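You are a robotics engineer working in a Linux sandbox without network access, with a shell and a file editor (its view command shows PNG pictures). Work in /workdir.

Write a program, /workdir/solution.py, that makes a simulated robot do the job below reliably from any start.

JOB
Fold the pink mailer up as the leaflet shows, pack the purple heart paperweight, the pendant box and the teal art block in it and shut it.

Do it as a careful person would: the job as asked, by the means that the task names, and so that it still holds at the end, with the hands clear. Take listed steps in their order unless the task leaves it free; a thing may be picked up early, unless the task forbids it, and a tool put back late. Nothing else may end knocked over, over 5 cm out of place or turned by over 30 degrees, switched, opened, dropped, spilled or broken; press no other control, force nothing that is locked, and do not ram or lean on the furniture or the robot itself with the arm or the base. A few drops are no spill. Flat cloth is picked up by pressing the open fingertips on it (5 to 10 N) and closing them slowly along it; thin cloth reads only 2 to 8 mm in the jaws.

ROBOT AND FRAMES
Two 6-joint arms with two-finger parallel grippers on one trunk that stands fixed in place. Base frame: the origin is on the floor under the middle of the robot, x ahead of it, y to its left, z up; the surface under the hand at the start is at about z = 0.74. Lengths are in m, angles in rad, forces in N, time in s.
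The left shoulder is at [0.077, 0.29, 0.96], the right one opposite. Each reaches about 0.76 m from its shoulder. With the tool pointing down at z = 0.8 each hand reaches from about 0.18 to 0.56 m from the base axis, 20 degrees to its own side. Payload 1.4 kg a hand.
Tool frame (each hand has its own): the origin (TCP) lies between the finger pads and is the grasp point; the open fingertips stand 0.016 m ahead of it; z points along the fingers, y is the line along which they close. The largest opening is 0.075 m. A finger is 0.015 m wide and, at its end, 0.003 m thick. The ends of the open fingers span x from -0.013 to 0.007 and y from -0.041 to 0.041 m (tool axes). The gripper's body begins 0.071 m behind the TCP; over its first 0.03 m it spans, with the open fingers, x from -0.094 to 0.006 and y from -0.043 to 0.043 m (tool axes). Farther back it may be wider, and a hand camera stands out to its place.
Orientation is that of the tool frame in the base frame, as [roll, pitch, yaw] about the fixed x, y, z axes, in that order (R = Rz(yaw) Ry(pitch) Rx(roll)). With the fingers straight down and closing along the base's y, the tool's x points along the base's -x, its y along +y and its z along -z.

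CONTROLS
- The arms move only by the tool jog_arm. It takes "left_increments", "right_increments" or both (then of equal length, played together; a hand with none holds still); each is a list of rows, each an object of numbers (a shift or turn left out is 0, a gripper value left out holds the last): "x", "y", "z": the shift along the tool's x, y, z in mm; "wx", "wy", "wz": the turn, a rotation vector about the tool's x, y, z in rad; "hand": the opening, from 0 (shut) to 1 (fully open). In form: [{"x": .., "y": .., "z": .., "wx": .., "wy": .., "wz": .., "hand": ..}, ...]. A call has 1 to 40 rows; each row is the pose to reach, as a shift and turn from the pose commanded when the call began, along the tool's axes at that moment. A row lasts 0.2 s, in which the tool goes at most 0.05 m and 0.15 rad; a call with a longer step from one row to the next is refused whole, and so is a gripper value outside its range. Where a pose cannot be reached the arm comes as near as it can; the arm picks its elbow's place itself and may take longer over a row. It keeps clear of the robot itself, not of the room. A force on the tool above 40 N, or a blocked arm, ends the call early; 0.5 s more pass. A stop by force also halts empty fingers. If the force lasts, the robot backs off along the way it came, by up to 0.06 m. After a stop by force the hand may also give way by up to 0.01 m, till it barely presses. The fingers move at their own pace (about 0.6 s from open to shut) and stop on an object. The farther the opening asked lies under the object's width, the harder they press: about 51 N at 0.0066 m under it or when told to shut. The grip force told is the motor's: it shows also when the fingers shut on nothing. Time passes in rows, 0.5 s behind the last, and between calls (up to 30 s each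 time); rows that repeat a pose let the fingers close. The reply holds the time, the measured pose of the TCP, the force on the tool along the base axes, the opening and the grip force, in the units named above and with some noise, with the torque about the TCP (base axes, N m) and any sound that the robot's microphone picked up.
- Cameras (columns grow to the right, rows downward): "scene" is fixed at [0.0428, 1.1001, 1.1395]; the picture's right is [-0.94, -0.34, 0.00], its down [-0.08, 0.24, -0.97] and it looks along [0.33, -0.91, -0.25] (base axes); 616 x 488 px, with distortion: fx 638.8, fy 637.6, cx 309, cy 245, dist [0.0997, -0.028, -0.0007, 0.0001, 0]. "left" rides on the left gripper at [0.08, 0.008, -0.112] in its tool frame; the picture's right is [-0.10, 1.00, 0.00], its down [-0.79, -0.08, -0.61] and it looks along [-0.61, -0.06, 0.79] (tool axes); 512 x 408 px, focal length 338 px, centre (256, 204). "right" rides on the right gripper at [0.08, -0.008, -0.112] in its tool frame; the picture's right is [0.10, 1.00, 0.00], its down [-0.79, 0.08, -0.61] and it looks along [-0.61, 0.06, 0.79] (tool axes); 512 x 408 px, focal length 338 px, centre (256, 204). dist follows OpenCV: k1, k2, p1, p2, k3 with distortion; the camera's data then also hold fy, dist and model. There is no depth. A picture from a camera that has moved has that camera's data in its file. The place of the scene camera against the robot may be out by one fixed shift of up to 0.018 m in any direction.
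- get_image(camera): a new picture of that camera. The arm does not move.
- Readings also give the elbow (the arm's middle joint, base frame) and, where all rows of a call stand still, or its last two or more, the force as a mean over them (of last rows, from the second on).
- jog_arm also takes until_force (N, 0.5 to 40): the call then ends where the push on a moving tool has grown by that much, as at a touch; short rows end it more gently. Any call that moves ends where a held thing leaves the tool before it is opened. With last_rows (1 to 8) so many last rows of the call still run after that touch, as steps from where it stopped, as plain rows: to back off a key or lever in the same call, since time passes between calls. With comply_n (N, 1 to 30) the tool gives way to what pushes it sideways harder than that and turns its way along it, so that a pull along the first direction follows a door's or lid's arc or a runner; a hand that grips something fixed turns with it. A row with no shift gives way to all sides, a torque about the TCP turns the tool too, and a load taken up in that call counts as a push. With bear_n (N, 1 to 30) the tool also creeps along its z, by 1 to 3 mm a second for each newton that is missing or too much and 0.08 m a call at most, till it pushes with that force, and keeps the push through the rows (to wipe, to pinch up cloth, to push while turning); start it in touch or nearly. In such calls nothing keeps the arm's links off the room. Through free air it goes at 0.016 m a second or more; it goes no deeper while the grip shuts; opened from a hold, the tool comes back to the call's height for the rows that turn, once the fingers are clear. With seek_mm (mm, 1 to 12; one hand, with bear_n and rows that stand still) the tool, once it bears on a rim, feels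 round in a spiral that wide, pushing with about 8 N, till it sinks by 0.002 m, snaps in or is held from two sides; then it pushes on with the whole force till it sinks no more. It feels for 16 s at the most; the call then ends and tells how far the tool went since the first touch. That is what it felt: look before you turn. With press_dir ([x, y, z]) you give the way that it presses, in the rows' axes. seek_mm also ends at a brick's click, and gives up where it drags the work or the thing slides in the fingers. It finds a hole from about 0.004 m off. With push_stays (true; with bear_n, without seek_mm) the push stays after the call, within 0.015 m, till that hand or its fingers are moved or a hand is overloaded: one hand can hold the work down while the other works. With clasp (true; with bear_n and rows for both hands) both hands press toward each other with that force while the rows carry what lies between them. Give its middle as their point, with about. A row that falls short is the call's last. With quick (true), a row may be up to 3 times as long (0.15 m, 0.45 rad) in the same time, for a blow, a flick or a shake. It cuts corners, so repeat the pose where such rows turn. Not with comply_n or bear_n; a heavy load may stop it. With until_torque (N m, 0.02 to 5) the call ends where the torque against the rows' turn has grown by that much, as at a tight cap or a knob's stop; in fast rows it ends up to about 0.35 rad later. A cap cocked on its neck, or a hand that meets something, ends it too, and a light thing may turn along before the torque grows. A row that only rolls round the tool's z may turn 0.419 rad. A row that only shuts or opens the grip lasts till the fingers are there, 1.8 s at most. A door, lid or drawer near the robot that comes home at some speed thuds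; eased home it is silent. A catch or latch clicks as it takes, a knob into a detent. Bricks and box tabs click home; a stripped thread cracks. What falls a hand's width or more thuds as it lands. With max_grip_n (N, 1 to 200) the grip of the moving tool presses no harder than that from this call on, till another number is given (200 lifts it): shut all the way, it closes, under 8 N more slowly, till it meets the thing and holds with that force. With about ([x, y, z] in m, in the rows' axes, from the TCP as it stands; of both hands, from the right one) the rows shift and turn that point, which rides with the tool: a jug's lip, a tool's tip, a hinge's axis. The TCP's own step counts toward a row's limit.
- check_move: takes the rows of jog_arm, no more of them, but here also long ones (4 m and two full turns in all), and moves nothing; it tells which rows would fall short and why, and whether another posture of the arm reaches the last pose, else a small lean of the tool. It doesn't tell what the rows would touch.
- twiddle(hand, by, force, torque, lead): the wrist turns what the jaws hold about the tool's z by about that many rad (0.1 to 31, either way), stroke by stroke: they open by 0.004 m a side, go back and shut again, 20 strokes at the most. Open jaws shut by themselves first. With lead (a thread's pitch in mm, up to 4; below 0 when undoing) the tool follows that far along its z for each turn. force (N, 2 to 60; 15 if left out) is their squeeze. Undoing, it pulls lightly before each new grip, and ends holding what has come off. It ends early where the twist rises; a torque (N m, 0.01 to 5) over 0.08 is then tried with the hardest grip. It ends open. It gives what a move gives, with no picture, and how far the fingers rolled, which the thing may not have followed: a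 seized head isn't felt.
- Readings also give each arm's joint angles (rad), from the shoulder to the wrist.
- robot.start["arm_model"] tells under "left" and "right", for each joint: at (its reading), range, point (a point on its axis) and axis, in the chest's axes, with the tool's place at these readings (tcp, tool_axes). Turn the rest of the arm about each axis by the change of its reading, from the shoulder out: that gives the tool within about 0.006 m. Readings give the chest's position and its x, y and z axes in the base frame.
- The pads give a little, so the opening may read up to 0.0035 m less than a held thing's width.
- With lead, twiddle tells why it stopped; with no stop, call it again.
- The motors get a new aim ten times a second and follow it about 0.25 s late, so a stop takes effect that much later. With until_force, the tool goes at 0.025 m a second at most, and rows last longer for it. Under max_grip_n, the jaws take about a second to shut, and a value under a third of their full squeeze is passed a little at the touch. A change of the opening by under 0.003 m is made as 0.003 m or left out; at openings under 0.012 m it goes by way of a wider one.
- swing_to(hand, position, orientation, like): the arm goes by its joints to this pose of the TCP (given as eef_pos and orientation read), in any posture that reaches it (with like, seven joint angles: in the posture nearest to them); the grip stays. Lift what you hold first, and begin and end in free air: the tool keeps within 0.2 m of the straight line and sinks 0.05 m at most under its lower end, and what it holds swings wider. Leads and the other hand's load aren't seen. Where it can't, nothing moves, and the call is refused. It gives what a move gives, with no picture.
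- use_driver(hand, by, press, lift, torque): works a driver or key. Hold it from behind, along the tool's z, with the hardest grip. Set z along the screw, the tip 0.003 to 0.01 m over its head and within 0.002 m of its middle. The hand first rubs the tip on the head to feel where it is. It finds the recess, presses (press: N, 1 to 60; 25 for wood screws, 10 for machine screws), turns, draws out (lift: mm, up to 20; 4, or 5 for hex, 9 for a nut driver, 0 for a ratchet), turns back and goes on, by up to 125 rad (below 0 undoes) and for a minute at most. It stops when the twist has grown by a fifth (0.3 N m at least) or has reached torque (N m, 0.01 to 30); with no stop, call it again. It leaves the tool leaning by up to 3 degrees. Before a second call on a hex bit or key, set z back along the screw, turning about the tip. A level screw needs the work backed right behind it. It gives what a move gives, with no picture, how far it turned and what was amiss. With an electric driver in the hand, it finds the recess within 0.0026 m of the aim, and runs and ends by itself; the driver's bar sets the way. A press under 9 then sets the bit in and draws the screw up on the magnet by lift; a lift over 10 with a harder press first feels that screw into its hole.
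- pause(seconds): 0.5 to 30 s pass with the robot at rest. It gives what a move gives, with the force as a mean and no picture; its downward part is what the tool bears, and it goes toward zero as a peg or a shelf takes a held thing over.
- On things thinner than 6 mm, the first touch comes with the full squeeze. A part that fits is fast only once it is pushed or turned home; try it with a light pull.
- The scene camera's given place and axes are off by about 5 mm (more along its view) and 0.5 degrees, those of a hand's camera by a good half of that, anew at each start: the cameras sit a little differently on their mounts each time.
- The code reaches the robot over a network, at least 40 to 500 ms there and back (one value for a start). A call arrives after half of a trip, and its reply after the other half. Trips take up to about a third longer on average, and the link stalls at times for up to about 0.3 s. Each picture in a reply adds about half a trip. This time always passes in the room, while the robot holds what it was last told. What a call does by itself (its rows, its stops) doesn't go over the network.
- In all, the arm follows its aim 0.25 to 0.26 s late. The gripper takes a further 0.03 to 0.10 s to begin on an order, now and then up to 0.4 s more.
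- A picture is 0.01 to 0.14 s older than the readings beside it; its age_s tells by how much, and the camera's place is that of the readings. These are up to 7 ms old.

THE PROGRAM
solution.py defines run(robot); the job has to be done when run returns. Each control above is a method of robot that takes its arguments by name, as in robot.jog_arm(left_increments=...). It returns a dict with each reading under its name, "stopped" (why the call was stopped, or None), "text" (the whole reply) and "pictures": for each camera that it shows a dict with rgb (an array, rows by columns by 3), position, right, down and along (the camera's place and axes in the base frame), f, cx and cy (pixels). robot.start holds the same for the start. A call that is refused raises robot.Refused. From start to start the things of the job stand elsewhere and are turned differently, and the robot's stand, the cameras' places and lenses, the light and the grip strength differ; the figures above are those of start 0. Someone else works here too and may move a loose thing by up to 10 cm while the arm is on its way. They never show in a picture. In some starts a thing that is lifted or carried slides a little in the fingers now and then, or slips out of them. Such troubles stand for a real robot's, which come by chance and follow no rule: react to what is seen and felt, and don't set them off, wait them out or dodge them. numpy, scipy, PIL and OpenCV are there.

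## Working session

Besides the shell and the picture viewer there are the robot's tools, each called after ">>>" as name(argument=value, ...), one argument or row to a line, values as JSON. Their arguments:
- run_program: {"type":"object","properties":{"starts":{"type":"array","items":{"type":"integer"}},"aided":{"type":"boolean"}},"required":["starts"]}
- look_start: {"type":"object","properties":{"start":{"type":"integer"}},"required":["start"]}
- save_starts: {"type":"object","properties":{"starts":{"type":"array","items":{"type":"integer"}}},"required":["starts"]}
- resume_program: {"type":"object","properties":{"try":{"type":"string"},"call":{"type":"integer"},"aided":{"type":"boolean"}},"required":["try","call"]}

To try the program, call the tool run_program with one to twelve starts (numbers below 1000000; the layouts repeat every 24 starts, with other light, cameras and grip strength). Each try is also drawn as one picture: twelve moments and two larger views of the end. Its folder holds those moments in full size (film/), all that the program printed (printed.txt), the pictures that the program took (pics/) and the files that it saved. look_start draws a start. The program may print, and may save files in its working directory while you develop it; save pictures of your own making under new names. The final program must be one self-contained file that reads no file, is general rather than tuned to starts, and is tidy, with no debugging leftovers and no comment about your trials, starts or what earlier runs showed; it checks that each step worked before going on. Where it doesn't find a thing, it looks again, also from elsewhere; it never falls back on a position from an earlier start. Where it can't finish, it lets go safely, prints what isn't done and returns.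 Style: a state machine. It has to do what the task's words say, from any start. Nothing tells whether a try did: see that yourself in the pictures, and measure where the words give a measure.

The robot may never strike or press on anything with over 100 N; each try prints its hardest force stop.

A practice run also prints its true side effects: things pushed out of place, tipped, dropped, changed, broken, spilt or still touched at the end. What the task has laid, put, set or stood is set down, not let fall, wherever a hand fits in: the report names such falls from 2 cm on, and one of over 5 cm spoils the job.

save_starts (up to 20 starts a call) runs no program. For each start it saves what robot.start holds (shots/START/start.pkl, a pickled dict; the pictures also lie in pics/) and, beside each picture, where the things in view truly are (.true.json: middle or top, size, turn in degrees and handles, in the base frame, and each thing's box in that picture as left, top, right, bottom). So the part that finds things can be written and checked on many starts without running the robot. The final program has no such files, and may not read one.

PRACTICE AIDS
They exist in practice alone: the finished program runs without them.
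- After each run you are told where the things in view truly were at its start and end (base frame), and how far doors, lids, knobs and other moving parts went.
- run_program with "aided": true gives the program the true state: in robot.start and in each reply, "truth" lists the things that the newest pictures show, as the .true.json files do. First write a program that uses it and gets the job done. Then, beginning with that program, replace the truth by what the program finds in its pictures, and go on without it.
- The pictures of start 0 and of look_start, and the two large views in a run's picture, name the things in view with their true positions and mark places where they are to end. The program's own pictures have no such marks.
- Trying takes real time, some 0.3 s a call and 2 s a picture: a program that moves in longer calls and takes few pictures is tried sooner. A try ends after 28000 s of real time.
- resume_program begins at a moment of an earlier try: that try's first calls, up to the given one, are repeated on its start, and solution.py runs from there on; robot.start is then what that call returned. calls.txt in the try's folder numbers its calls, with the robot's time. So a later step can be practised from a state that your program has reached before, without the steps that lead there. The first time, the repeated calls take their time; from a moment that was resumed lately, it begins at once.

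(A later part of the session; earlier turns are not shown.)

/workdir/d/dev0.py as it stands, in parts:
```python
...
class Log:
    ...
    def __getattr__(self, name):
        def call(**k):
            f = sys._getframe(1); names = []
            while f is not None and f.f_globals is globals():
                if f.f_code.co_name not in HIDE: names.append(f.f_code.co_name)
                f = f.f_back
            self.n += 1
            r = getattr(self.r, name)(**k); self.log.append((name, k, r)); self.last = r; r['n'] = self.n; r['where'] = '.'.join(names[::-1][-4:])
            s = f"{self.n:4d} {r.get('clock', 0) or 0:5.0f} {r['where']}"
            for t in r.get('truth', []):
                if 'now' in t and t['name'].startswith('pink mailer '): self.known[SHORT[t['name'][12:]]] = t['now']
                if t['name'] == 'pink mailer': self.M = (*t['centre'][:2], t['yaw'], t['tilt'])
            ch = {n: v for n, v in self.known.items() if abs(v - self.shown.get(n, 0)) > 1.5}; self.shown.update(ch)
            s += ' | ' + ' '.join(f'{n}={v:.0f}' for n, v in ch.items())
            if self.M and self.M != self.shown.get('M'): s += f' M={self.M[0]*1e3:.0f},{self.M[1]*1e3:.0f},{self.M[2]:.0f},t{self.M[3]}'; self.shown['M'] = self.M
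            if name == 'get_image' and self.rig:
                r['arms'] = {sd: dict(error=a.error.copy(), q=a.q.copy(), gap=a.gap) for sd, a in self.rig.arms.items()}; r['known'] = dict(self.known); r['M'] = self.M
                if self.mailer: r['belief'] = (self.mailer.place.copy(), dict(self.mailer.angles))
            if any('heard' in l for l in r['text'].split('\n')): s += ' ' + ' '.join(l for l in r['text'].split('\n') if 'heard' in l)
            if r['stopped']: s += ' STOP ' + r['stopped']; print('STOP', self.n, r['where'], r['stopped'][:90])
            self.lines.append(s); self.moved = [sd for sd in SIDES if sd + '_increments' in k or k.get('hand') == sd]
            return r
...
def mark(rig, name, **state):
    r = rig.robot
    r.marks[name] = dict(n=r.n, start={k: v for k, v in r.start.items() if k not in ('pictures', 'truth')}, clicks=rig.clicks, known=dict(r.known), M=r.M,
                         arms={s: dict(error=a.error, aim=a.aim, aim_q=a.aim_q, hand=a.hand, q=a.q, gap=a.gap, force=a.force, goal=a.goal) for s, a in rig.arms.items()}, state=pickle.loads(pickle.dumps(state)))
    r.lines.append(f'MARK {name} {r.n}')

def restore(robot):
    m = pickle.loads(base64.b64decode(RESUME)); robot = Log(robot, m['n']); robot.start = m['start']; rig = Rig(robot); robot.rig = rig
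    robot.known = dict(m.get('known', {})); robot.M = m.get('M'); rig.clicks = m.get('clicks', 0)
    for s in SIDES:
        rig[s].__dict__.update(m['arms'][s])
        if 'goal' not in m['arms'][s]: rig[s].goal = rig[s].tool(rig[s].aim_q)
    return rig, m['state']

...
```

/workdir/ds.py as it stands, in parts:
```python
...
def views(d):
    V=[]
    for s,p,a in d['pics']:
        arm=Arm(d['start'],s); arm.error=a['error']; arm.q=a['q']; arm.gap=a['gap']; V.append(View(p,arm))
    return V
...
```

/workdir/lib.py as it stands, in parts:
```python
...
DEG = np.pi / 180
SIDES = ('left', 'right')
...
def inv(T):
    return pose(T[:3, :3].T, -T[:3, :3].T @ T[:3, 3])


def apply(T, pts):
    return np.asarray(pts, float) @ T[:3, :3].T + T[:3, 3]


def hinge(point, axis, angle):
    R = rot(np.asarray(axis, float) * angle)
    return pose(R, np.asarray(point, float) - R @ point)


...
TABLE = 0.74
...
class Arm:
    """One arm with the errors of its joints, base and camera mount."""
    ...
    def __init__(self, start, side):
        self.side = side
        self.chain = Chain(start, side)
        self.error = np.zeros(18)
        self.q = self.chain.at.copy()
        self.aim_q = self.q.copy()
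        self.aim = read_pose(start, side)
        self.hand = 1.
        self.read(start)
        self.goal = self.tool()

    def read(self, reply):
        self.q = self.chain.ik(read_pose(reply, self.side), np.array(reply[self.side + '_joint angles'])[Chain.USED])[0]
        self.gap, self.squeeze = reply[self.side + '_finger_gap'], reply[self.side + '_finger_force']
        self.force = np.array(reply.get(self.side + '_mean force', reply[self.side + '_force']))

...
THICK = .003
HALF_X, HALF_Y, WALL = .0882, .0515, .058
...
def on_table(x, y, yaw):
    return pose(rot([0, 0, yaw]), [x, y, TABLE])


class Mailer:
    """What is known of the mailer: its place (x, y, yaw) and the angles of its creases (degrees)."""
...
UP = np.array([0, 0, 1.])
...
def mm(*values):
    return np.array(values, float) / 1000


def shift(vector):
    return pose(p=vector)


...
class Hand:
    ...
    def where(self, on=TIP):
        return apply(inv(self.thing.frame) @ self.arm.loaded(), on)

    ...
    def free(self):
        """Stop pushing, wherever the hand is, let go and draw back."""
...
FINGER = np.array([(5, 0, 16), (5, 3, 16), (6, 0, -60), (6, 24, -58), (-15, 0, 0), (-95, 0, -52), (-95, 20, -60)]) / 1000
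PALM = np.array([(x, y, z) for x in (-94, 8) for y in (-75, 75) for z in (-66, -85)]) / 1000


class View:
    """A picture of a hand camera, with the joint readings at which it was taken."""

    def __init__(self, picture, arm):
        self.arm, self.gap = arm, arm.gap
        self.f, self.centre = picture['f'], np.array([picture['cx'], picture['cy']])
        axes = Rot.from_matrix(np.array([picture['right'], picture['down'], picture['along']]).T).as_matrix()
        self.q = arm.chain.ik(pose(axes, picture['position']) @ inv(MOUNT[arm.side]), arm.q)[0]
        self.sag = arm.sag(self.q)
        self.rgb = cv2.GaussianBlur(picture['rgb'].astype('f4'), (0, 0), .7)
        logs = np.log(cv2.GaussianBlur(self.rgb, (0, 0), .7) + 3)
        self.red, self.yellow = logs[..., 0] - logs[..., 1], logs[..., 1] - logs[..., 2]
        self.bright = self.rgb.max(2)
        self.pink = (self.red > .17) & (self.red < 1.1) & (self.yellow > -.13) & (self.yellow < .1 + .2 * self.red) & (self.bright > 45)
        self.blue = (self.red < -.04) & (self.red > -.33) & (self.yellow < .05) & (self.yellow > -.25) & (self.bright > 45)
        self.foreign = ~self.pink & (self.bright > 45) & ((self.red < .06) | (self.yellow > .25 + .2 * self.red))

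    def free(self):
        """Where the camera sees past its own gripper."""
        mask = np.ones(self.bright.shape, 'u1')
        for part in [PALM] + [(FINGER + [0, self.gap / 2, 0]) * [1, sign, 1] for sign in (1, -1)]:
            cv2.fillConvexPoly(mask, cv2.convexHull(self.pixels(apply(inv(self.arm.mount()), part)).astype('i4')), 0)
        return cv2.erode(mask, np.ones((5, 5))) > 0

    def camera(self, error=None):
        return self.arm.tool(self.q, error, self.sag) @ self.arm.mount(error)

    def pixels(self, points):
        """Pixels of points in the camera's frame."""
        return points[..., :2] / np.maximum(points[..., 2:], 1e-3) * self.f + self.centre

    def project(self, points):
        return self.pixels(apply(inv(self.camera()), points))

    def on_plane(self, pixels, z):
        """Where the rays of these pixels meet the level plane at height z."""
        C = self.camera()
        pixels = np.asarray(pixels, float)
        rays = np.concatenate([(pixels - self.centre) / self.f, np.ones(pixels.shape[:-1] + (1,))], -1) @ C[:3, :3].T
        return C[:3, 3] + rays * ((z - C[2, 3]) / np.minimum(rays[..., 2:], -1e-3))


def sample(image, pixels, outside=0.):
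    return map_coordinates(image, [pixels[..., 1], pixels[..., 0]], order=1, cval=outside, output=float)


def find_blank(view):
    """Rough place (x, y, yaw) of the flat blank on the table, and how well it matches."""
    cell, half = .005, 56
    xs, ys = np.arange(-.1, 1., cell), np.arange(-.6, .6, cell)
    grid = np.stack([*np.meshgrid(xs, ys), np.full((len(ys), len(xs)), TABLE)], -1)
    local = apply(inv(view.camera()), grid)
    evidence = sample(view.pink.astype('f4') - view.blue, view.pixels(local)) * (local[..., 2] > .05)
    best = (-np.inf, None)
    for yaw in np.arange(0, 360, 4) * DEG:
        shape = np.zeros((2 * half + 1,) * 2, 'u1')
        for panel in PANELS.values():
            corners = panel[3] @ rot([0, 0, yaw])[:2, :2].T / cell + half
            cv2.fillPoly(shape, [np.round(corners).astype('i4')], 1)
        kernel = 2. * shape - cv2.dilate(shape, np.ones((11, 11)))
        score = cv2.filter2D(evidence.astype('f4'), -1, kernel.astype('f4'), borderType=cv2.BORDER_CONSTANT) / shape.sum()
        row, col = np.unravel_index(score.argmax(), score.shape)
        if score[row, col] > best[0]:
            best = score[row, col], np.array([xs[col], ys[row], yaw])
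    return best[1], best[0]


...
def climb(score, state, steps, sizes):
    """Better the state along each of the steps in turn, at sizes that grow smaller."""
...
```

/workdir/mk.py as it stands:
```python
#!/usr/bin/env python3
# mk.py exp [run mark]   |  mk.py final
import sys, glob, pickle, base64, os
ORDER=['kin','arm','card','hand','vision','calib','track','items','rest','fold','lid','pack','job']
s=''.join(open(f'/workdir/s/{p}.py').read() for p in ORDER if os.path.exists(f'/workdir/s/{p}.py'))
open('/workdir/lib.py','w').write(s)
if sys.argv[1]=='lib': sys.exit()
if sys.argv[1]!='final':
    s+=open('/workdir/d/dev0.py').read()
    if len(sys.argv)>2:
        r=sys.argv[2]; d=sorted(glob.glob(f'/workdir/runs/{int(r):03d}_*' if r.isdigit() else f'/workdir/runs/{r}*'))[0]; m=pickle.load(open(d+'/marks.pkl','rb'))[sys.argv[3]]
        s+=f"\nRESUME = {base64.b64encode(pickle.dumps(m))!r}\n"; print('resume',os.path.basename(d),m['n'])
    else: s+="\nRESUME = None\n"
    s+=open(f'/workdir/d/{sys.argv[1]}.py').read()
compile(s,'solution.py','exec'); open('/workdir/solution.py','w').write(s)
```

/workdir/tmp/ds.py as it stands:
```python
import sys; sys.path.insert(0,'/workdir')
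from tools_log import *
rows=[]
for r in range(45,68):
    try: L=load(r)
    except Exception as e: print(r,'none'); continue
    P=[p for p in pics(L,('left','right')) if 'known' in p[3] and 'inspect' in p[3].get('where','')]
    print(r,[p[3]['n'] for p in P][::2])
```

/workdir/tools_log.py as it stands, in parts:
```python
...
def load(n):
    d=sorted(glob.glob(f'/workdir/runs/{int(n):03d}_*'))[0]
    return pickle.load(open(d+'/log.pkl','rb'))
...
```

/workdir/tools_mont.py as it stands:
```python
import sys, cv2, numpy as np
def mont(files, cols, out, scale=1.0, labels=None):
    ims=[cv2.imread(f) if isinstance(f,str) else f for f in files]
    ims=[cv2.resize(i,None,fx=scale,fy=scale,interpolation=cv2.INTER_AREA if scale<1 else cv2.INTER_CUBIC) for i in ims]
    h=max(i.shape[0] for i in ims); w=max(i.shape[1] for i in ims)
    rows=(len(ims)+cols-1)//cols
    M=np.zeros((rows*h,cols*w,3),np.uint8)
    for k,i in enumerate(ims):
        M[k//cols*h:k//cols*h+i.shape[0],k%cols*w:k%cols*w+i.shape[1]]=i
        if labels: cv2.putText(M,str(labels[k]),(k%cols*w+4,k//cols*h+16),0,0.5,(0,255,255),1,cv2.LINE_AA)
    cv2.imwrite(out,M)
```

View /workdir/tmp/m1.png

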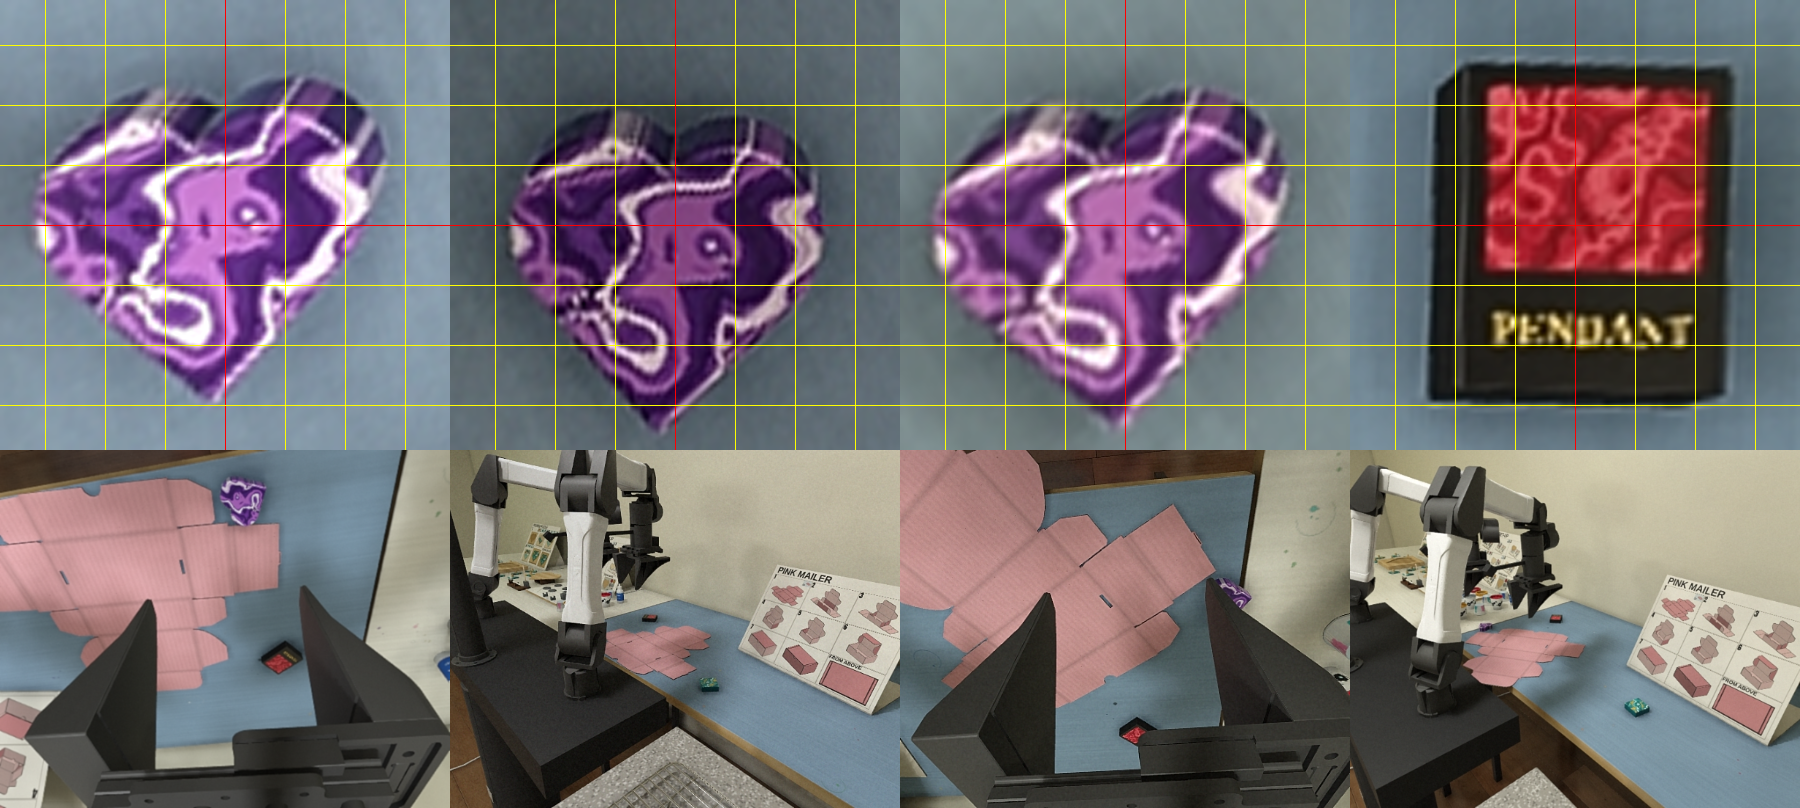

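```bash
cd /workdir && cat > tmp/v10.py <<'E'
import json,cv2,numpy as np
for k in range(44):
    T={}
    for c in ('scene','left','right'):
        for t in json.load(open(f'/workdir/shots/{k}/pics/000_{c}.true.json'))['things']: T.setdefault(t['name'],t)
    s=[(n[12:],t['now']) for n,t in T.items() if abs(t.get('now',0))>.6]+[(n,t['tilt'],t['centre']) for n,t in T.items() if t.get('tilt',0)>0 or (n[:4] in('purp','pend','teal') and abs(t['centre'][2]-.748)>.0005)]
    if s: print(k,s)
    if k in (12,36,14,38,19,43): print('  ',k,[(n[:4],T[n]['centre'],T[n]['yaw']) for n in ('pink mailer','purple heart paperweight','pendant box') if n in T])
ims=[]
for k,c in ((12,'left'),(36,'left'),(14,'left'),(38,'left'),(19,'left'),(43,'left')):
    im=cv2.imread(f'/workdir/shots/{k}/pics/000_{c}.png'); t=[t for t in json.load(open(f'/workdir/shots/{k}/pics/000_{c}.true.json'))['things'] if t['name'][:4]==('pend' if k%24==19 else 'purp')]
    if not t: continue
    l,tp,r,b=t[0]['box']; ims.append(cv2.resize(cv2.getRectSubPix(im,(150,150),((l+r)/2,(tp+b)/2)),None,fx=2,fy=2,interpolation=cv2.INTER_CUBIC))
cv2.imwrite('/workdir/tmp/m1.png',np.hstack(ims))
E
./py tmp/v10.py
```

```text
   12 [('pink', [0.408, -0.047, 0.741], -93.0), ('purp', [0.336, 0.128, 0.748], -157.0), ('pend', [0.608, 0.159, 0.748], -143.0)]
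   14 [('pink', [0.467, 0.013, 0.741], 123.0), ('purp', [0.429, 0.232, 0.748], -171.0), ('pend', [0.684, 0.107, 0.748], 132.0)]
   19 [('pink', [0.364, -0.106, 0.741], -57.0), ('purp', [0.512, 0.234, 0.748], 60.0), ('pend', [0.374, 0.136, 0.748], 159.0)]
   36 [('pink', [0.408, -0.047, 0.741], -93.0), ('purp', [0.336, 0.128, 0.748], -157.0), ('pend', [0.608, 0.159, 0.748], -143.0)]
   38 [('pink', [0.467, 0.013, 0.741], 123.0), ('purp', [0.429, 0.232, 0.748], -171.0), ('pend', [0.684, 0.107, 0.748], 132.0)]
   43 [('pink', [0.364, -0.106, 0.741], -57.0), ('purp', [0.512, 0.234, 0.748], 60.0), ('pend', [0.374, 0.136, 0.748], 159.0)]Traceback (most recent call last):
  File "/workdir/tmp/v10.py", line 13, in <module>
    l,tp,r,b=t[0]['box']; ims.append(cv2.resize(cv2.getRectSubPix(im,(150,150),((l+r)/2,(tp+b)/2)),None,fx=2,fy=2,interpolation=cv2.INTER_CUBIC))
             ~~~~^^^^^^^
KeyError: 'box'
```

View /workdir/tmp/m1.png

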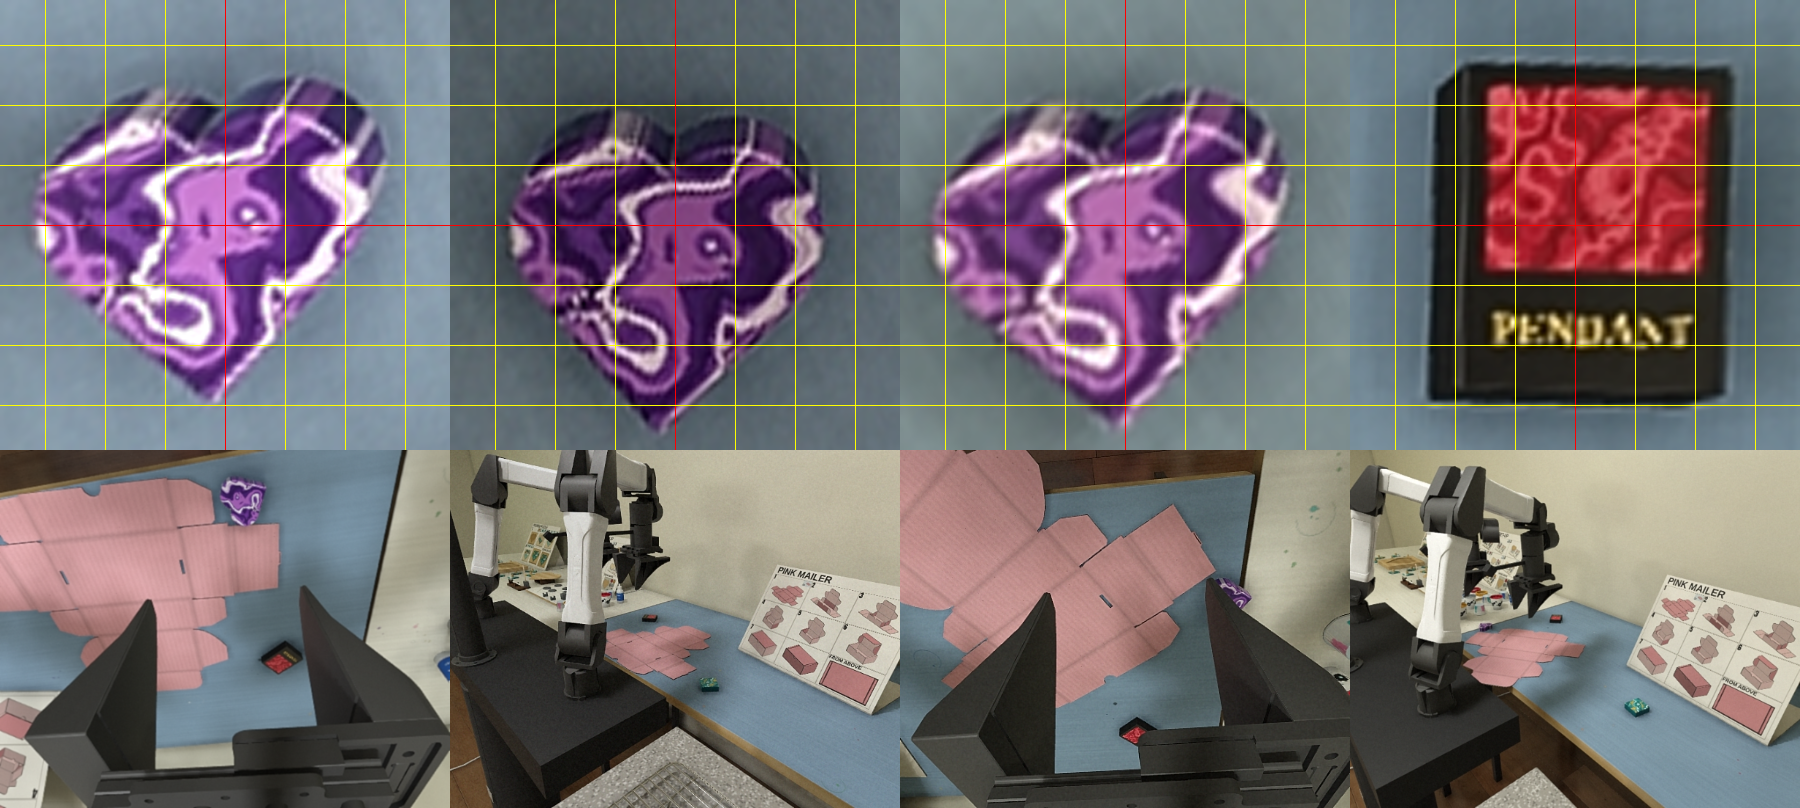

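```bash
cd /workdir
./py - <<'E'
import re
p='/workdir/s/vision.py'; s=open(p).read()
s=s.replace('''PALM = np.array([(x, y, z) for x in (-94, 8) for y in (-75, 75) for z in (-66, -85)]) / 1000
''','''PALM = np.array([(x, y, z) for x in (-94, 8) for y in (-75, 75) for z in (-66, -85)]) / 1000
CELL = .005
GRID = np.stack(np.meshgrid(np.arange(-.1, 1., CELL), np.arange(-.65, .65, CELL), [TABLE]), -1)[:, :, 0]


def chroma(rgb):
    """Logarithms of red over green and of green over blue."""
    logs = np.log(cv2.GaussianBlur(rgb.astype('f4'), (0, 0), 1.) + 3)
    return logs[..., :2] - logs[..., 1:]


def colour_cast(picture):
    """How far a camera's colours are off, judged by the blue table top."""
    off = chroma(picture['rgb']) - [-.15, -.07]
    table = (np.abs(off).max(2) < .1) & (picture['rgb'].max(2) > 80)
    return np.median(off[table], 0) if table.sum() > 2000 else np.zeros(2)
''')
a=s.index("        logs = np.log(cv2.GaussianBlur(self.rgb"); b=s.index("        self.bright = ")
s=s[:a]+"        self.red, self.yellow = np.moveaxis(chroma(picture['rgb']) - arm.cast, 2, 0)\n"+s[b:]
a=s.index("    def on_plane("); b=s.index("def sample(")
s=s[:a]+'''    def from_above(self, image, height=0.):
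        """An image of this view, laid out on the table's grid as it would lie at this height."""
        local = apply(inv(self.camera()), GRID + height * UP)
        return (sample(image.astype('f4'), self.pixels(local)) * (local[..., 2] > .05)).astype('f4')


'''+s[b:]
a=s.index("    cell, half = .005, 56"); b=s.index("    best = (-np.inf, None)")
s=s[:a]+"    half, evidence = 56, view.from_above(view.pink.astype('f4') - view.blue)\n"+s[b:]
s=s.replace(".T / cell + half",".T / CELL + half").replace("evidence.astype('f4'), -1","evidence, -1")
s=s.replace('''        row, col = np.unravel_index(score.argmax(), score.shape)
        if score[row, col] > best[0]:
            best = score[row, col], np.array([xs[col], ys[row], yaw])
''','''        if score.max() > best[0]:
            best = score.max(), np.r_[GRID.reshape(-1, 3)[score.argmax(), :2], yaw]
''')
open(p,'w').write(s)
p='/workdir/s/arm.py'; s=open(p).read()
s=s.replace("        self.error = np.zeros(18)\n","        self.error = np.zeros(18)\n        self.cast = colour_cast(start['pictures'][side])\n")
open(p,'w').write(s)
p='/workdir/d/dev0.py'; s=open(p).read()
s=s.replace("if k not in ('pictures', 'truth')}","if k not in ('pictures', 'truth')} | {'pictures': {s: {'rgb': np.zeros((4, 4, 3), 'u1')} for s in SIDES}}")
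s=s.replace("dict(error=a.error, aim=a.aim,","dict(cast=a.cast, error=a.error, aim=a.aim,").replace("dict(error=a.error.copy(),","dict(cast=a.cast, error=a.error.copy(),")
s=s.replace("robot.start = m['start'];","robot.start = {'pictures': {s: {'rgb': np.zeros((4, 4, 3), 'u1')} for s in SIDES}} | m['start'];")
open(p,'w').write(s)
p='/workdir/ds.py'; s=open(p).read()
s=s.replace("arm=Arm(d['start'],s);","arm=Arm(d['start']|{'pictures':{s:p}},s);")
open(p,'w').write(s)
E
cat > s/items.py <<'E'


def rectangle(half_x, half_y, y=0.):
    return mm(*[(a * half_x, y + b * half_y) for a in (1, -1) for b in (1, -1)])


def half_heart(order):
    """The square of the heart with one of its lobes."""
    turns = np.linspace(-90, 90, 9) * DEG
    return mm((-24, -24), (-24, 8), *(np.c_[np.cos(turns), np.sin(turns)] * 16 + [8, -8]))[:, ::order]


def ring(inner, outer):
    distance = np.hypot(*np.mgrid[-12:13, -12:13]) * CELL
    kernel = ((distance >= inner) & (distance <= outer)).astype('f4')
    return kernel / kernel.sum()


class Item:
    """A thing to be packed: a flat prism of convex parts, known by its colour. Its origin is under its middle."""
    HEIGHT = .016

    def __init__(self, name, parts, colour, size, waist=0.):
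        self.name, self.colour, self.size, self.waist = name, colour, mm(*size), waist
        self.parts = [np.array([(*corner, z) for corner in part for z in (0, self.HEIGHT)]) for part in parts]
        self.frame, self.packed = None, False

    def evidence(self, view, hidden):
        """For each pixel: 1 where it may show this thing, -1 where it shows table or card."""
        mine = self.colour(view)
        return np.where(mine, 1., -1. * (view.blue | view.pink)).astype('f4') * (view.free() & ~hidden)

    def cover(self, view, evidence):
        """A function that sums the evidence in the outline of this thing at a pose, and tells the outline's area."""
        to_camera = inv(view.camera())

        def summed(T):
            corners = [view.pixels(apply(to_camera @ T, part)) for part in self.parts]
            low = np.clip(np.vstack(corners).min(0), 0, np.array(evidence.shape[::-1]) - 1).astype(int)
            high = np.maximum(np.vstack(corners).max(0).astype(int) + 2, low + 1)
            patch = evidence[low[1]:high[1], low[0]:high[0]]
            outline = np.zeros(patch.shape, 'u1')
            for part in corners:
                cv2.fillConvexPoly(outline, cv2.convexHull(((part - low) * 16).astype('i4')), 1, shift=4)
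            return patch[outline > 0].sum(), cv2.contourArea(cv2.convexHull(np.vstack(corners).astype('f4')))
        return summed

    def seen_in(self, view, mailer):
        """How clearly the view shows this thing (0 to 1), and its pose there."""
        evidence = self.evidence(view, behind_walls(view, mailer))
        mine, ground = (view.from_above(sign * evidence > 0, self.HEIGHT / 2) for sign in (1, -1))
        alone = cv2.filter2D(mine, -1, ring(0, .018)) * np.sqrt(cv2.filter2D(ground, -1, ring(.045, .06)).clip(0))
        alone *= cv2.filter2D(mine, -1, ring(.045, .06)) < .35
        if alone.max() < .25:
            return 0., None
        spot, cover = GRID.reshape(-1, 3)[alone.argmax()], self.cover(view, evidence)
        ground = shift(THICK * UP * on_floor(spot, mailer))

        def placed(state):
            return ground @ on_table(state['x'] / 1000, state['y'] / 1000, state['yaw'] * DEG)

        def score(state):
            return cover(placed(state))[0]

        steps = [{'x': 1}, {'y': 1}, {'yaw': 2}, {'x': .7, 'y': .7}, {'x': .7, 'y': -.7}]
        seeds = [climb(score, dict(x=spot[0] * 1000, y=spot[1] * 1000, yaw=yaw), steps[:3], (4, 2)) for yaw in range(0, 360, 30)]
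        T = placed(max((climb(score, seed, steps, (2, 1, .5)) for seed in sorted(seeds, key=score)[-4:]), key=score))
        total, area = cover(T)
        return total / (area + 100), T

    def find(self, views, mailer, least=.5):
        """Note where this thing is, if one of the views shows it clearly enough."""
        clearness, T = max((self.seen_in(view, mailer) for view in views), key=lambda seen: seen[0])
        if clearness > least:
            self.frame = T
        return clearness > least

    def in_hand(self, view, grasp):
        """The grasp as the view shows it: the thing may have slid or turned between the fingers."""
        cover, tool = self.cover(view, self.evidence(view, np.zeros_like(view.pink))), view.arm.tool(view.q)

        def slid(state):
            return shift(mm(state['x'], 0, state['z'])) @ hinge([0, 0, .008], Y, state['pitch'] * DEG) @ inv(grasp)

        def score(state):
            return cover(tool @ slid(state))[0] - 12 * np.hypot(state['x'], state['z']) - 8 * abs(state['pitch'])

        steps = [{'x': 1}, {'z': 1}, {'pitch': 2}, {'x': -.5, 'z': .85}]
        return inv(slid(climb(score, dict(x=0, z=0, pitch=0), steps, (4, 2, 1, 1, .5))))


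def on_floor(point, mailer):
    return bool((np.abs(apply(inv(mailer.frame), point)[:2]) < [HALF_X, HALF_Y]).all())


def behind_walls(view, mailer):
    """The pixels in which the walls of the folded mailer hide what lies in it."""
    hidden = np.zeros(view.pink.shape, 'u1')
    if mailer.angles['outerL'] > 70:
        for outline, heights, value in ((rectangle(88, 54), (0, WALL), 1), (rectangle(79, 49), (WALL,), 0)):
            corners = view.project(apply(mailer.frame, [(*corner, z) for corner in outline for z in heights]))
            cv2.fillConvexPoly(hidden, cv2.convexHull(corners.clip(-9999, 9999).astype('i4')), value)
    return hidden > 0


def make_items():
    return [Item('purple heart paperweight', [half_heart(1), half_heart(-1)], lambda view: (view.yellow < -.18) & (view.red > .05), (48, 48), -.008),
            Item('pendant box', [rectangle(27.5, 22.5)], lambda view: (view.bright < 55) & ~view.blue & ~view.pink | (view.red > .75), (55, 45)),
            Item('teal art block', [rectangle(22.5, 22.5)], lambda view: (view.red < -.36) & (view.yellow > -.12), (45, 45))]
E
./py mk.py lib; cat > tmp/i1.py <<'E'
from lib import *
import pickle,json,time,sys
from multiprocessing import Pool
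cv2.setNumThreads(1)
def one(k):
    st=pickle.load(open(f'/workdir/shots/{k}/start.pkl','rb')); T={}; out=[]; ims=[]
    for c in ('scene','left','right'):
        for t in json.load(open(f'/workdir/shots/{k}/pics/000_{c}.true.json'))['things']: T.setdefault(t['name'],t)
    for c in SIDES:
        v=View(st['pictures'][c],Arm(st,c)); box={t['name']:t.get('box') for t in json.load(open(f'/workdir/shots/{k}/pics/000_{c}.true.json'))['things']}
        for it in make_items():
            t0=time.time(); q,P=it.seen_in(v,Mailer([0,0,0])); t=T.get(it.name)
            if P is None:
                if box.get(it.name): out.append(f'{c[0]}{it.name[:4]}:MISS{box[it.name]}')
                continue
            e=np.linalg.norm(P[:2,3]-t['centre'][:2])*1e3
            dy=(np.arctan2(P[1,0],P[0,0])/DEG-t['yaw']-{'pu':45,'pe':90,'te':0}[it.name[:2]]); per={'pu':360,'pe':180,'te':90}[it.name[:2]]; dy=(dy+per/2)%per-per/2
            out.append(f'{c[0]}{it.name[:4]}:{q:.2f} e{e:.0f} y{dy:.0f}'+(' FALSE' if e>70 else ''))
    return f'{k} '+' | '.join(out)
with Pool(2) as p:
    for s in p.imap(one,range(44)): print(s)
E
time ./py tmp/i1.py
```

```text
0 lpurp:0.67 e34 y0 | lpend:0.16 e43 y1 | rpend:0.20 e498 y-89 FALSE | rteal:0.38 e22 y5
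1 lpurp:0.71 e22 y1 | lpend:0.20 e5 y-1 | rpend:0.54 e318 y65 FALSE | rteal:0.52 e10 y3
2 lpurp:0.68 e28 y-1 | lpend:0.17 e33 y-10 | rpend:0.69 e327 y22 FALSE | rteal:0.59 e5 y-2
3 lpurp:0.77 e27 y0 | lpend:0.42 e30 y-3 | rpend:0.60 e407 y65 FALSE | rteal:MISS[104, 167, 139, 197]
4 lpurp:0.57 e47 y-2 | lpend:0.68 e312 y65 FALSE | rpend:0.08 e92 y5 FALSE | rteal:0.34 e26 y3
5 lpend:0.42 e28 y6 | rpend:0.38 e47 y-4 | rteal:0.43 e26 y-9
6 lpurp:0.71 e240 y-18 FALSE | lpend:0.18 e213 y45 FALSE | rpurp:0.34 e11 y-87 | rpend:0.54 e337 y89 FALSE | rteal:0.35 e4 y0
7 lpurp:0.84 e15 y-4 | lpend:0.27 e33 y-4 | rpend:0.46 e17 y4 | rteal:0.52 e17 y-1
8 lpurp:0.65 e13 y1 | lpend:0.40 e36 y-2 | rpend:0.04 e544 y-19 FALSE | rteal:0.56 e23 y2
9 lpurp:0.85 e11 y4 | lpend:0.41 e31 y10 | rpend:0.59 e329 y-20 FALSE | rteal:0.46 e9 y1
10 lpurp:0.80 e17 y1 | lpend:0.65 e438 y-86 FALSE | rpend:0.31 e51 y-17 | rteal:0.44 e31 y-1
11 lpurp:0.74 e13 y0 | lpend:0.67 e2 y-3 | rpurp:MISS[423, 262, 445, 280] | rpend:-0.08 e560 y37 FALSE | rteal:0.40 e16 y6
12 lpurp:0.77 e11 y4 | lpend:0.29 e46 y1 | rpurp:0.70 e20 y0 | rpend:-0.01 e551 y11 FALSE | rteal:0.56 e19 y2
13 lpurp:0.74 e32 y3 | lpend:0.15 e54 y-5 | rteal:0.59 e13 y-1
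14 lpurp:0.30 e15 y-6 | lpend:0.41 e31 y-2 | rpend:0.14 e314 y52 FALSE
15 lpurp:0.51 e32 y-1 | lpend:0.57 e8 y-6 | rpurp:0.59 e13 y-8 | rpend:0.50 e470 y63 FALSE | rteal:0.35 e27 y-1
16 lpurp:0.51 e12 y0 | lpend:0.45 e23 y-6 | rpend:0.38 e489 y-64 FALSE | rteal:0.51 e32 y7
17 lpurp:0.78 e9 y1 | lpend:0.94 e490 y-5 FALSE | lteal:0.23 e25 y0 | rpurp:0.46 e17 y4 | rpend:0.41 e13 y-3 | rteal:0.56 e4 y2
18 lpurp:0.15 e22 y-20 | lpend:0.45 e111 y81 FALSE | rpend:0.42 e7 y87 | rteal:0.56 e15 y1
19 lpurp:0.66 e28 y-1 | lpend:0.80 e374 y-17 FALSE | rpend:0.53 e500 y-9 FALSE | rteal:0.52 e24 y-1
20 lpend:0.44 e35 y89 | rpurp:-0.12 e218 y32 FALSE | rpend:0.45 e22 y1 | rteal:0.52 e24 y9
21 lpurp:0.75 e6 y1 | lpend:0.32 e10 y-3 | rteal:0.46 e4 y-1
22 lpurp:0.60 e32 y11 | lpend:0.58 e331 y-78 FALSE | rpend:0.21 e29 y-32 | rteal:0.49 e21 y4
23 lpurp:0.58 e19 y3 | lpend:0.74 e23 y-9 | rpend:0.45 e48 y2 | rteal:0.49 e12 y6
24 lpurp:0.66 e28 y5 | lpend:0.03 e38 y1 | rpend:-0.08 e588 y-51 FALSE | rteal:0.48 e20 y-1
25 lpurp:0.88 e380 y-73 FALSE | lpend:0.40 e385 y81 FALSE | rpurp:0.63 e32 y138 | rpend:0.84 e555 y85 FALSE | rteal:0.44 e12 y3
26 lpurp:0.64 e30 y1 | lpend:0.28 e36 y-6 | rpend:0.46 e354 y72 FALSE | rteal:0.54 e5 y-2
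27 lpurp:0.73 e25 y0 | lpend:0.69 e230 y89 FALSE | rpend:0.65 e381 y87 FALSE | rteal:0.28 e23 y0
28 lpurp:0.35 e49 y-6 | lpend:0.32 e52 y-3 | rpend:0.19 e92 y16 FALSE | rteal:0.73 e21 y4
29 lpend:0.50 e25 y0 | rpend:0.49 e350 y-74 FALSE | rteal:0.43 e26 y-13
30 lpurp:0.61 e9 y-2 | lpend:0.50 e11 y-1 | rpurp:0.59 e17 y5 | rpend:0.60 e331 y59 FALSE | rteal:0.43 e8 y2
31 lpurp:0.63 e9 y-3 | lpend:0.73 e18 y-6 | rpend:0.63 e480 y47 FALSE | rteal:MISS[80, 0, 95, 5]
32 lpurp:0.76 e9 y-1 | lpend:0.68 e22 y6 | rpend:0.68 e549 y-52 FALSE | rteal:0.53 e25 y1
33 lpurp:0.81 e20 y6 | lpend:0.94 e499 y-4 FALSE | lteal:0.16 e33 y5 | rpend:0.25 e20 y-86 | rteal:0.55 e3 y1
34 lpurp:0.75 e26 y4 | lpend:0.99 e358 y58 FALSE | rpend:0.23 e44 y83 | rteal:0.15 e25 y-3
35 lpurp:0.66 e13 y-1 | lpend:0.60 e4 y-3 | rpend:0.30 e505 y3 FALSE | rteal:0.38 e27 y6
36 lpurp:0.74 e12 y2 | lpend:0.51 e52 y6 | rpend:0.49 e482 y-77 FALSE | rteal:0.58 e10 y2
37 lpurp:0.78 e39 y2 | lpend:0.48 e536 y54 FALSE | rteal:MISS[0, 9, 13, 50]
38 lpurp:0.52 e18 y-4 | lpend:0.55 e34 y2 | rpend:0.32 e329 y49 FALSE
39 lpurp:0.18 e19 y129 | lpend:0.94 e419 y53 FALSE | lteal:0.17 e63 y4 | rpurp:0.14 e23 y45 | rpend:0.13 e547 y51 FALSE | rteal:0.39 e11 y-1
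40 lpurp:0.58 e6 y1 | lpend:0.44 e13 y-4 | rpend:0.11 e495 y-88 FALSE | rteal:0.55 e28 y5
41 lpurp:0.79 e16 y-1 | lpend:0.35 e12 y3 | rpend:0.14 e12 y89 | rteal:0.59 e3 y3
42 lpurp:0.71 e3 y-2 | lpend:0.59 e431 y49 FALSE | rpend:0.53 e381 y75 FALSE | rteal:0.45 e5 y-1
43 lpurp:0.69 e23 y2 | lpend:0.84 e372 y-13 FALSE | rpend:0.50 e496 y-3 FALSE | rteal:0.43 e30 y5
real	0m8.105s
user	0m13.819s
sys	0m0.559s
```

```bash
cd /workdir && cat > tmp/i2.py <<'E'
from lib import *
import pickle,json,sys
from tools_mont import mont
ims=[]
for k,c in ((1,'left'),(2,'right'),(6,'left'),(25,'left'),(33,'left'),(39,'left')):
    st=pickle.load(open(f'/workdir/shots/{k}/start.pkl','rb')); v=View(st['pictures'][c],Arm(st,c)); I=make_items()
    m=np.full(v.rgb.shape,128,'u1'); m[v.blue]=(200,160,120); m[v.pink]=(180,180,255); m[I[1].colour(v)]=0; m[I[0].colour(v)]=(200,0,200); m[I[2].colour(v)]=(0,160,0); m[v.red>.75]=(0,0,255); m[~v.free()]//=2; m[~v.free(),1]+=60
    ims+=[np.ascontiguousarray(st['pictures'][c]['rgb'][...,::-1]),m]
mont(ims,4,'/workdir/tmp/m1.png',.9)
E
./py tmp/i2.py
```

```text
(no output)
```

View /workdir/tmp/m1.png

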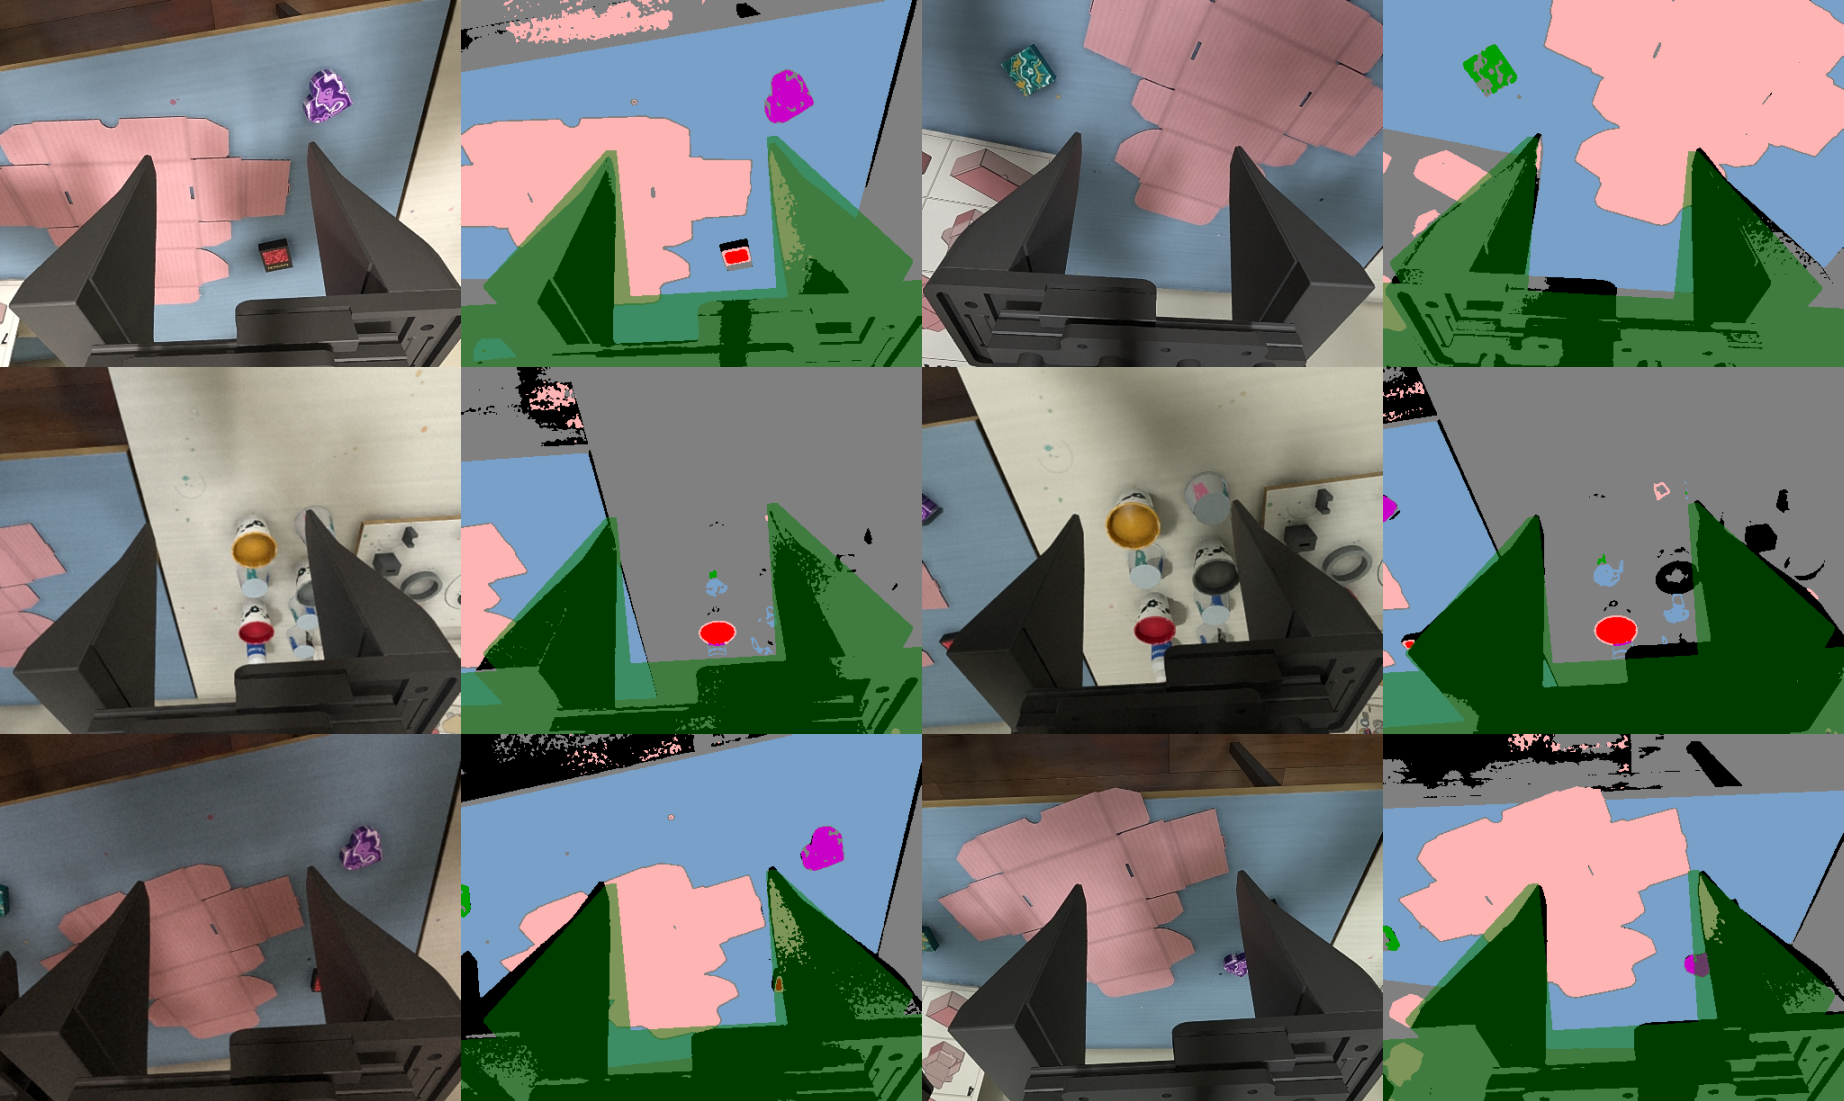

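```bash
cd /workdir && ./py - <<'E'
p='/workdir/s/items.py'; s=open(p).read()
a=s.index("    def evidence("); b=s.index("    def cover(")
s=s[:a]+'''    def evidence(self, view):
        """For each pixel: 1 where it has this thing's colour, -1 where it shows table or card."""
        mine = self.colour(view) * 1.
        ground = cv2.morphologyEx(((view.blue | view.pink) & (mine < 1)).astype('u1'), cv2.MORPH_OPEN, np.ones((4, 4)))
        return np.where(ground, -1, .6 + .4 * mine).astype('f4') * view.free()

'''+s[b:]
a=s.index("        evidence = self.evidence(view, behind"); b=s.index("        if alone.max()")
s=s[:a]+'''        evidence = self.evidence(view)
        mine, ground = (view.from_above(image, self.HEIGHT) for image in (self.colour(view) * (evidence > 0), evidence < 0))
        alone = cv2.filter2D(mine, -1, ring(0, .018)) * cv2.filter2D(ground, -1, ring(.04, .055))
'''+s[b:]
s=s.replace("self.cover(view, evidence)\n        ground = shift","self.cover(view, evidence * ~behind_walls(view, mailer))\n        level = shift").replace("return ground @ on_table","return level @ on_table")
s=s.replace("self.evidence(view, np.zeros_like(view.pink))","self.evidence(view)")
s=s.replace("lambda view: (view.bright < 55) & ~view.blue & ~view.pink | (view.red > .75)","lambda view: np.maximum((view.red > .75) & (view.yellow < .2), .3 * (view.bright < 55))")
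s=s.replace("alone.max() < .25","alone.max() < .24")
open(p,'w').write(s)
p='/workdir/s/vision.py'; s=open(p).read()
s=s.replace("for z in (-66, -85)","for z in (-60, -85)")
open(p,'w').write(s)
E
./py mk.py lib; ./py tmp/i1.py | sed -E 's/MISS\[[^]]*\]/MISS/g'
```

```text
0 lpurp:0.78 e33 y-1 | lpend:0.29 e42 y3 | rteal:0.59 e24 y1
1 lpurp:0.82 e21 y2 | lpend:0.56 e1 y0 | rpend:MISS | rteal:0.71 e10 y1
2 lpurp:0.78 e28 y1 | lpend:0.40 e31 y-8 | rteal:0.76 e4 y0
3 lpurp:0.87 e26 y1 | lpend:0.48 e28 y-3 | rpend:MISS | rteal:MISS
4 lpurp:0.66 e46 y-4 | rpend:MISS | rteal:0.52 e25 y4
5 lpend:0.51 e25 y4 | rpend:0.55 e51 y0 | rteal:0.66 e26 y-9
6 rpurp:0.37 e12 y1 | rpend:MISS | rteal:0.46 e6 y2
7 lpurp:0.92 e17 y-2 | lpend:0.27 e166 y64 FALSE | rpend:MISS | rteal:0.75 e18 y1
8 lpurp:0.71 e13 y-1 | lpend:MISS | rteal:0.78 e25 y3
9 lpurp:0.91 e10 y6 | lpend:0.67 e33 y7 | rpend:MISS | rteal:0.67 e9 y4
10 lpurp:0.88 e16 y1 | lpend:MISS | rpend:0.40 e47 y-8 | rteal:0.57 e30 y-2
11 lpurp:0.82 e11 y1 | lpend:0.66 e3 y-1 | rpurp:MISS | rteal:0.61 e18 y7
12 lpurp:0.86 e11 y4 | lpend:0.43 e42 y-5 | rpurp:0.79 e18 y4 | rpend:MISS | rteal:0.79 e20 y2
13 lpurp:0.82 e33 y3 | lpend:MISS | rteal:0.78 e12 y-1
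14 lpurp:MISS | lpend:MISS
15 lpurp:0.71 e30 y-5 | lpend:0.62 e6 y-4 | rpurp:0.69 e15 y0 | rpend:MISS | rteal:0.53 e27 y-2
16 lpurp:0.58 e11 y1 | lpend:0.54 e20 y0 | rteal:0.77 e31 y11
17 lpurp:0.87 e10 y0 | lpend:MISS | lteal:0.34 e25 y-2 | rpurp:0.48 e16 y4 | rpend:0.56 e10 y-6 | rteal:0.77 e5 y2
18 lpurp:MISS | rpend:0.48 e17 y3 | rteal:0.75 e15 y0
19 lpurp:0.75 e29 y-1 | rteal:0.77 e25 y-1
20 lpend:0.53 e34 y89 | rpurp:0.47 e215 y81 FALSE | rpend:0.58 e24 y-1 | rteal:0.65 e25 y6
21 lpurp:0.84 e8 y1 | lpend:0.43 e6 y1 | rteal:0.68 e5 y-1
22 lpurp:MISS | lpend:MISS | rpend:0.26 e30 y-9 | rteal:0.65 e21 y0
23 lpurp:0.62 e19 y1 | lpend:0.70 e18 y-8 | rpend:0.47 e46 y4 | rteal:0.73 e12 y4
24 lpurp:0.76 e27 y3 | lpend:0.28 e36 y-1 | rteal:0.67 e20 y2
25 lpurp:MISS | lpend:MISS | rpurp:0.69 e30 y136 | rteal:0.66 e11 y5
26 lpurp:0.71 e30 y1 | lpend:0.38 e36 y-8 | rteal:0.76 e4 y-2
27 lpurp:0.82 e24 y3 | lpend:0.29 e28 y3 | rpend:0.41 e37 y-1 | rteal:0.34 e25 y-2
28 lpurp:0.39 e48 y-8 | lpend:0.38 e51 y-1 | rpend:0.28 e91 y88 FALSE | rteal:0.88 e21 y5
29 lpend:0.59 e22 y2 | rpend:0.54 e46 y0 | rteal:0.66 e27 y-13
30 lpurp:0.72 e8 y-3 | lpend:0.64 e8 y-3 | rpurp:0.71 e15 y-3 | rteal:0.65 e7 y2
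31 lpurp:0.69 e10 y-2 | lpend:0.67 e20 y-6 | rteal:MISS
32 lpurp:0.84 e10 y-2 | lpend:MISS | rteal:0.79 e26 y1
33 lpurp:0.89 e19 y6 | lpend:MISS | lteal:MISS | rpend:0.34 e18 y-86 | rteal:0.74 e2 y3
34 lpurp:0.82 e25 y5 | rpend:0.30 e41 y80 | rteal:MISS
35 lpurp:0.74 e12 y6 | lpend:0.57 e4 y-3 | rteal:0.64 e27 y6
36 lpurp:0.82 e11 y4 | lpend:0.50 e47 y1 | rteal:0.82 e10 y3
37 lpurp:0.87 e39 y3 | lpend:MISS | rteal:MISS
38 lpurp:0.74 e16 y-82 | lpend:0.30 e37 y-2
39 lpurp:0.17 e32 y37 | lpend:MISS | lteal:0.23 e61 y3 | rpurp:MISS | rteal:0.44 e11 y-2
40 lpurp:0.66 e5 y3 | lpend:0.52 e11 y-2 | rteal:0.80 e29 y5
41 lpurp:0.89 e16 y0 | lpend:0.53 e13 y5 | rpend:MISS | rteal:0.78 e1 y2
42 lpurp:0.80 e1 y-2 | lpend:MISS | rpend:0.47 e10 y5 | rteal:0.67 e6 y-1
43 lpurp:0.78 e25 y1 | rpend:MISS | rteal:0.67 e32 y4
```

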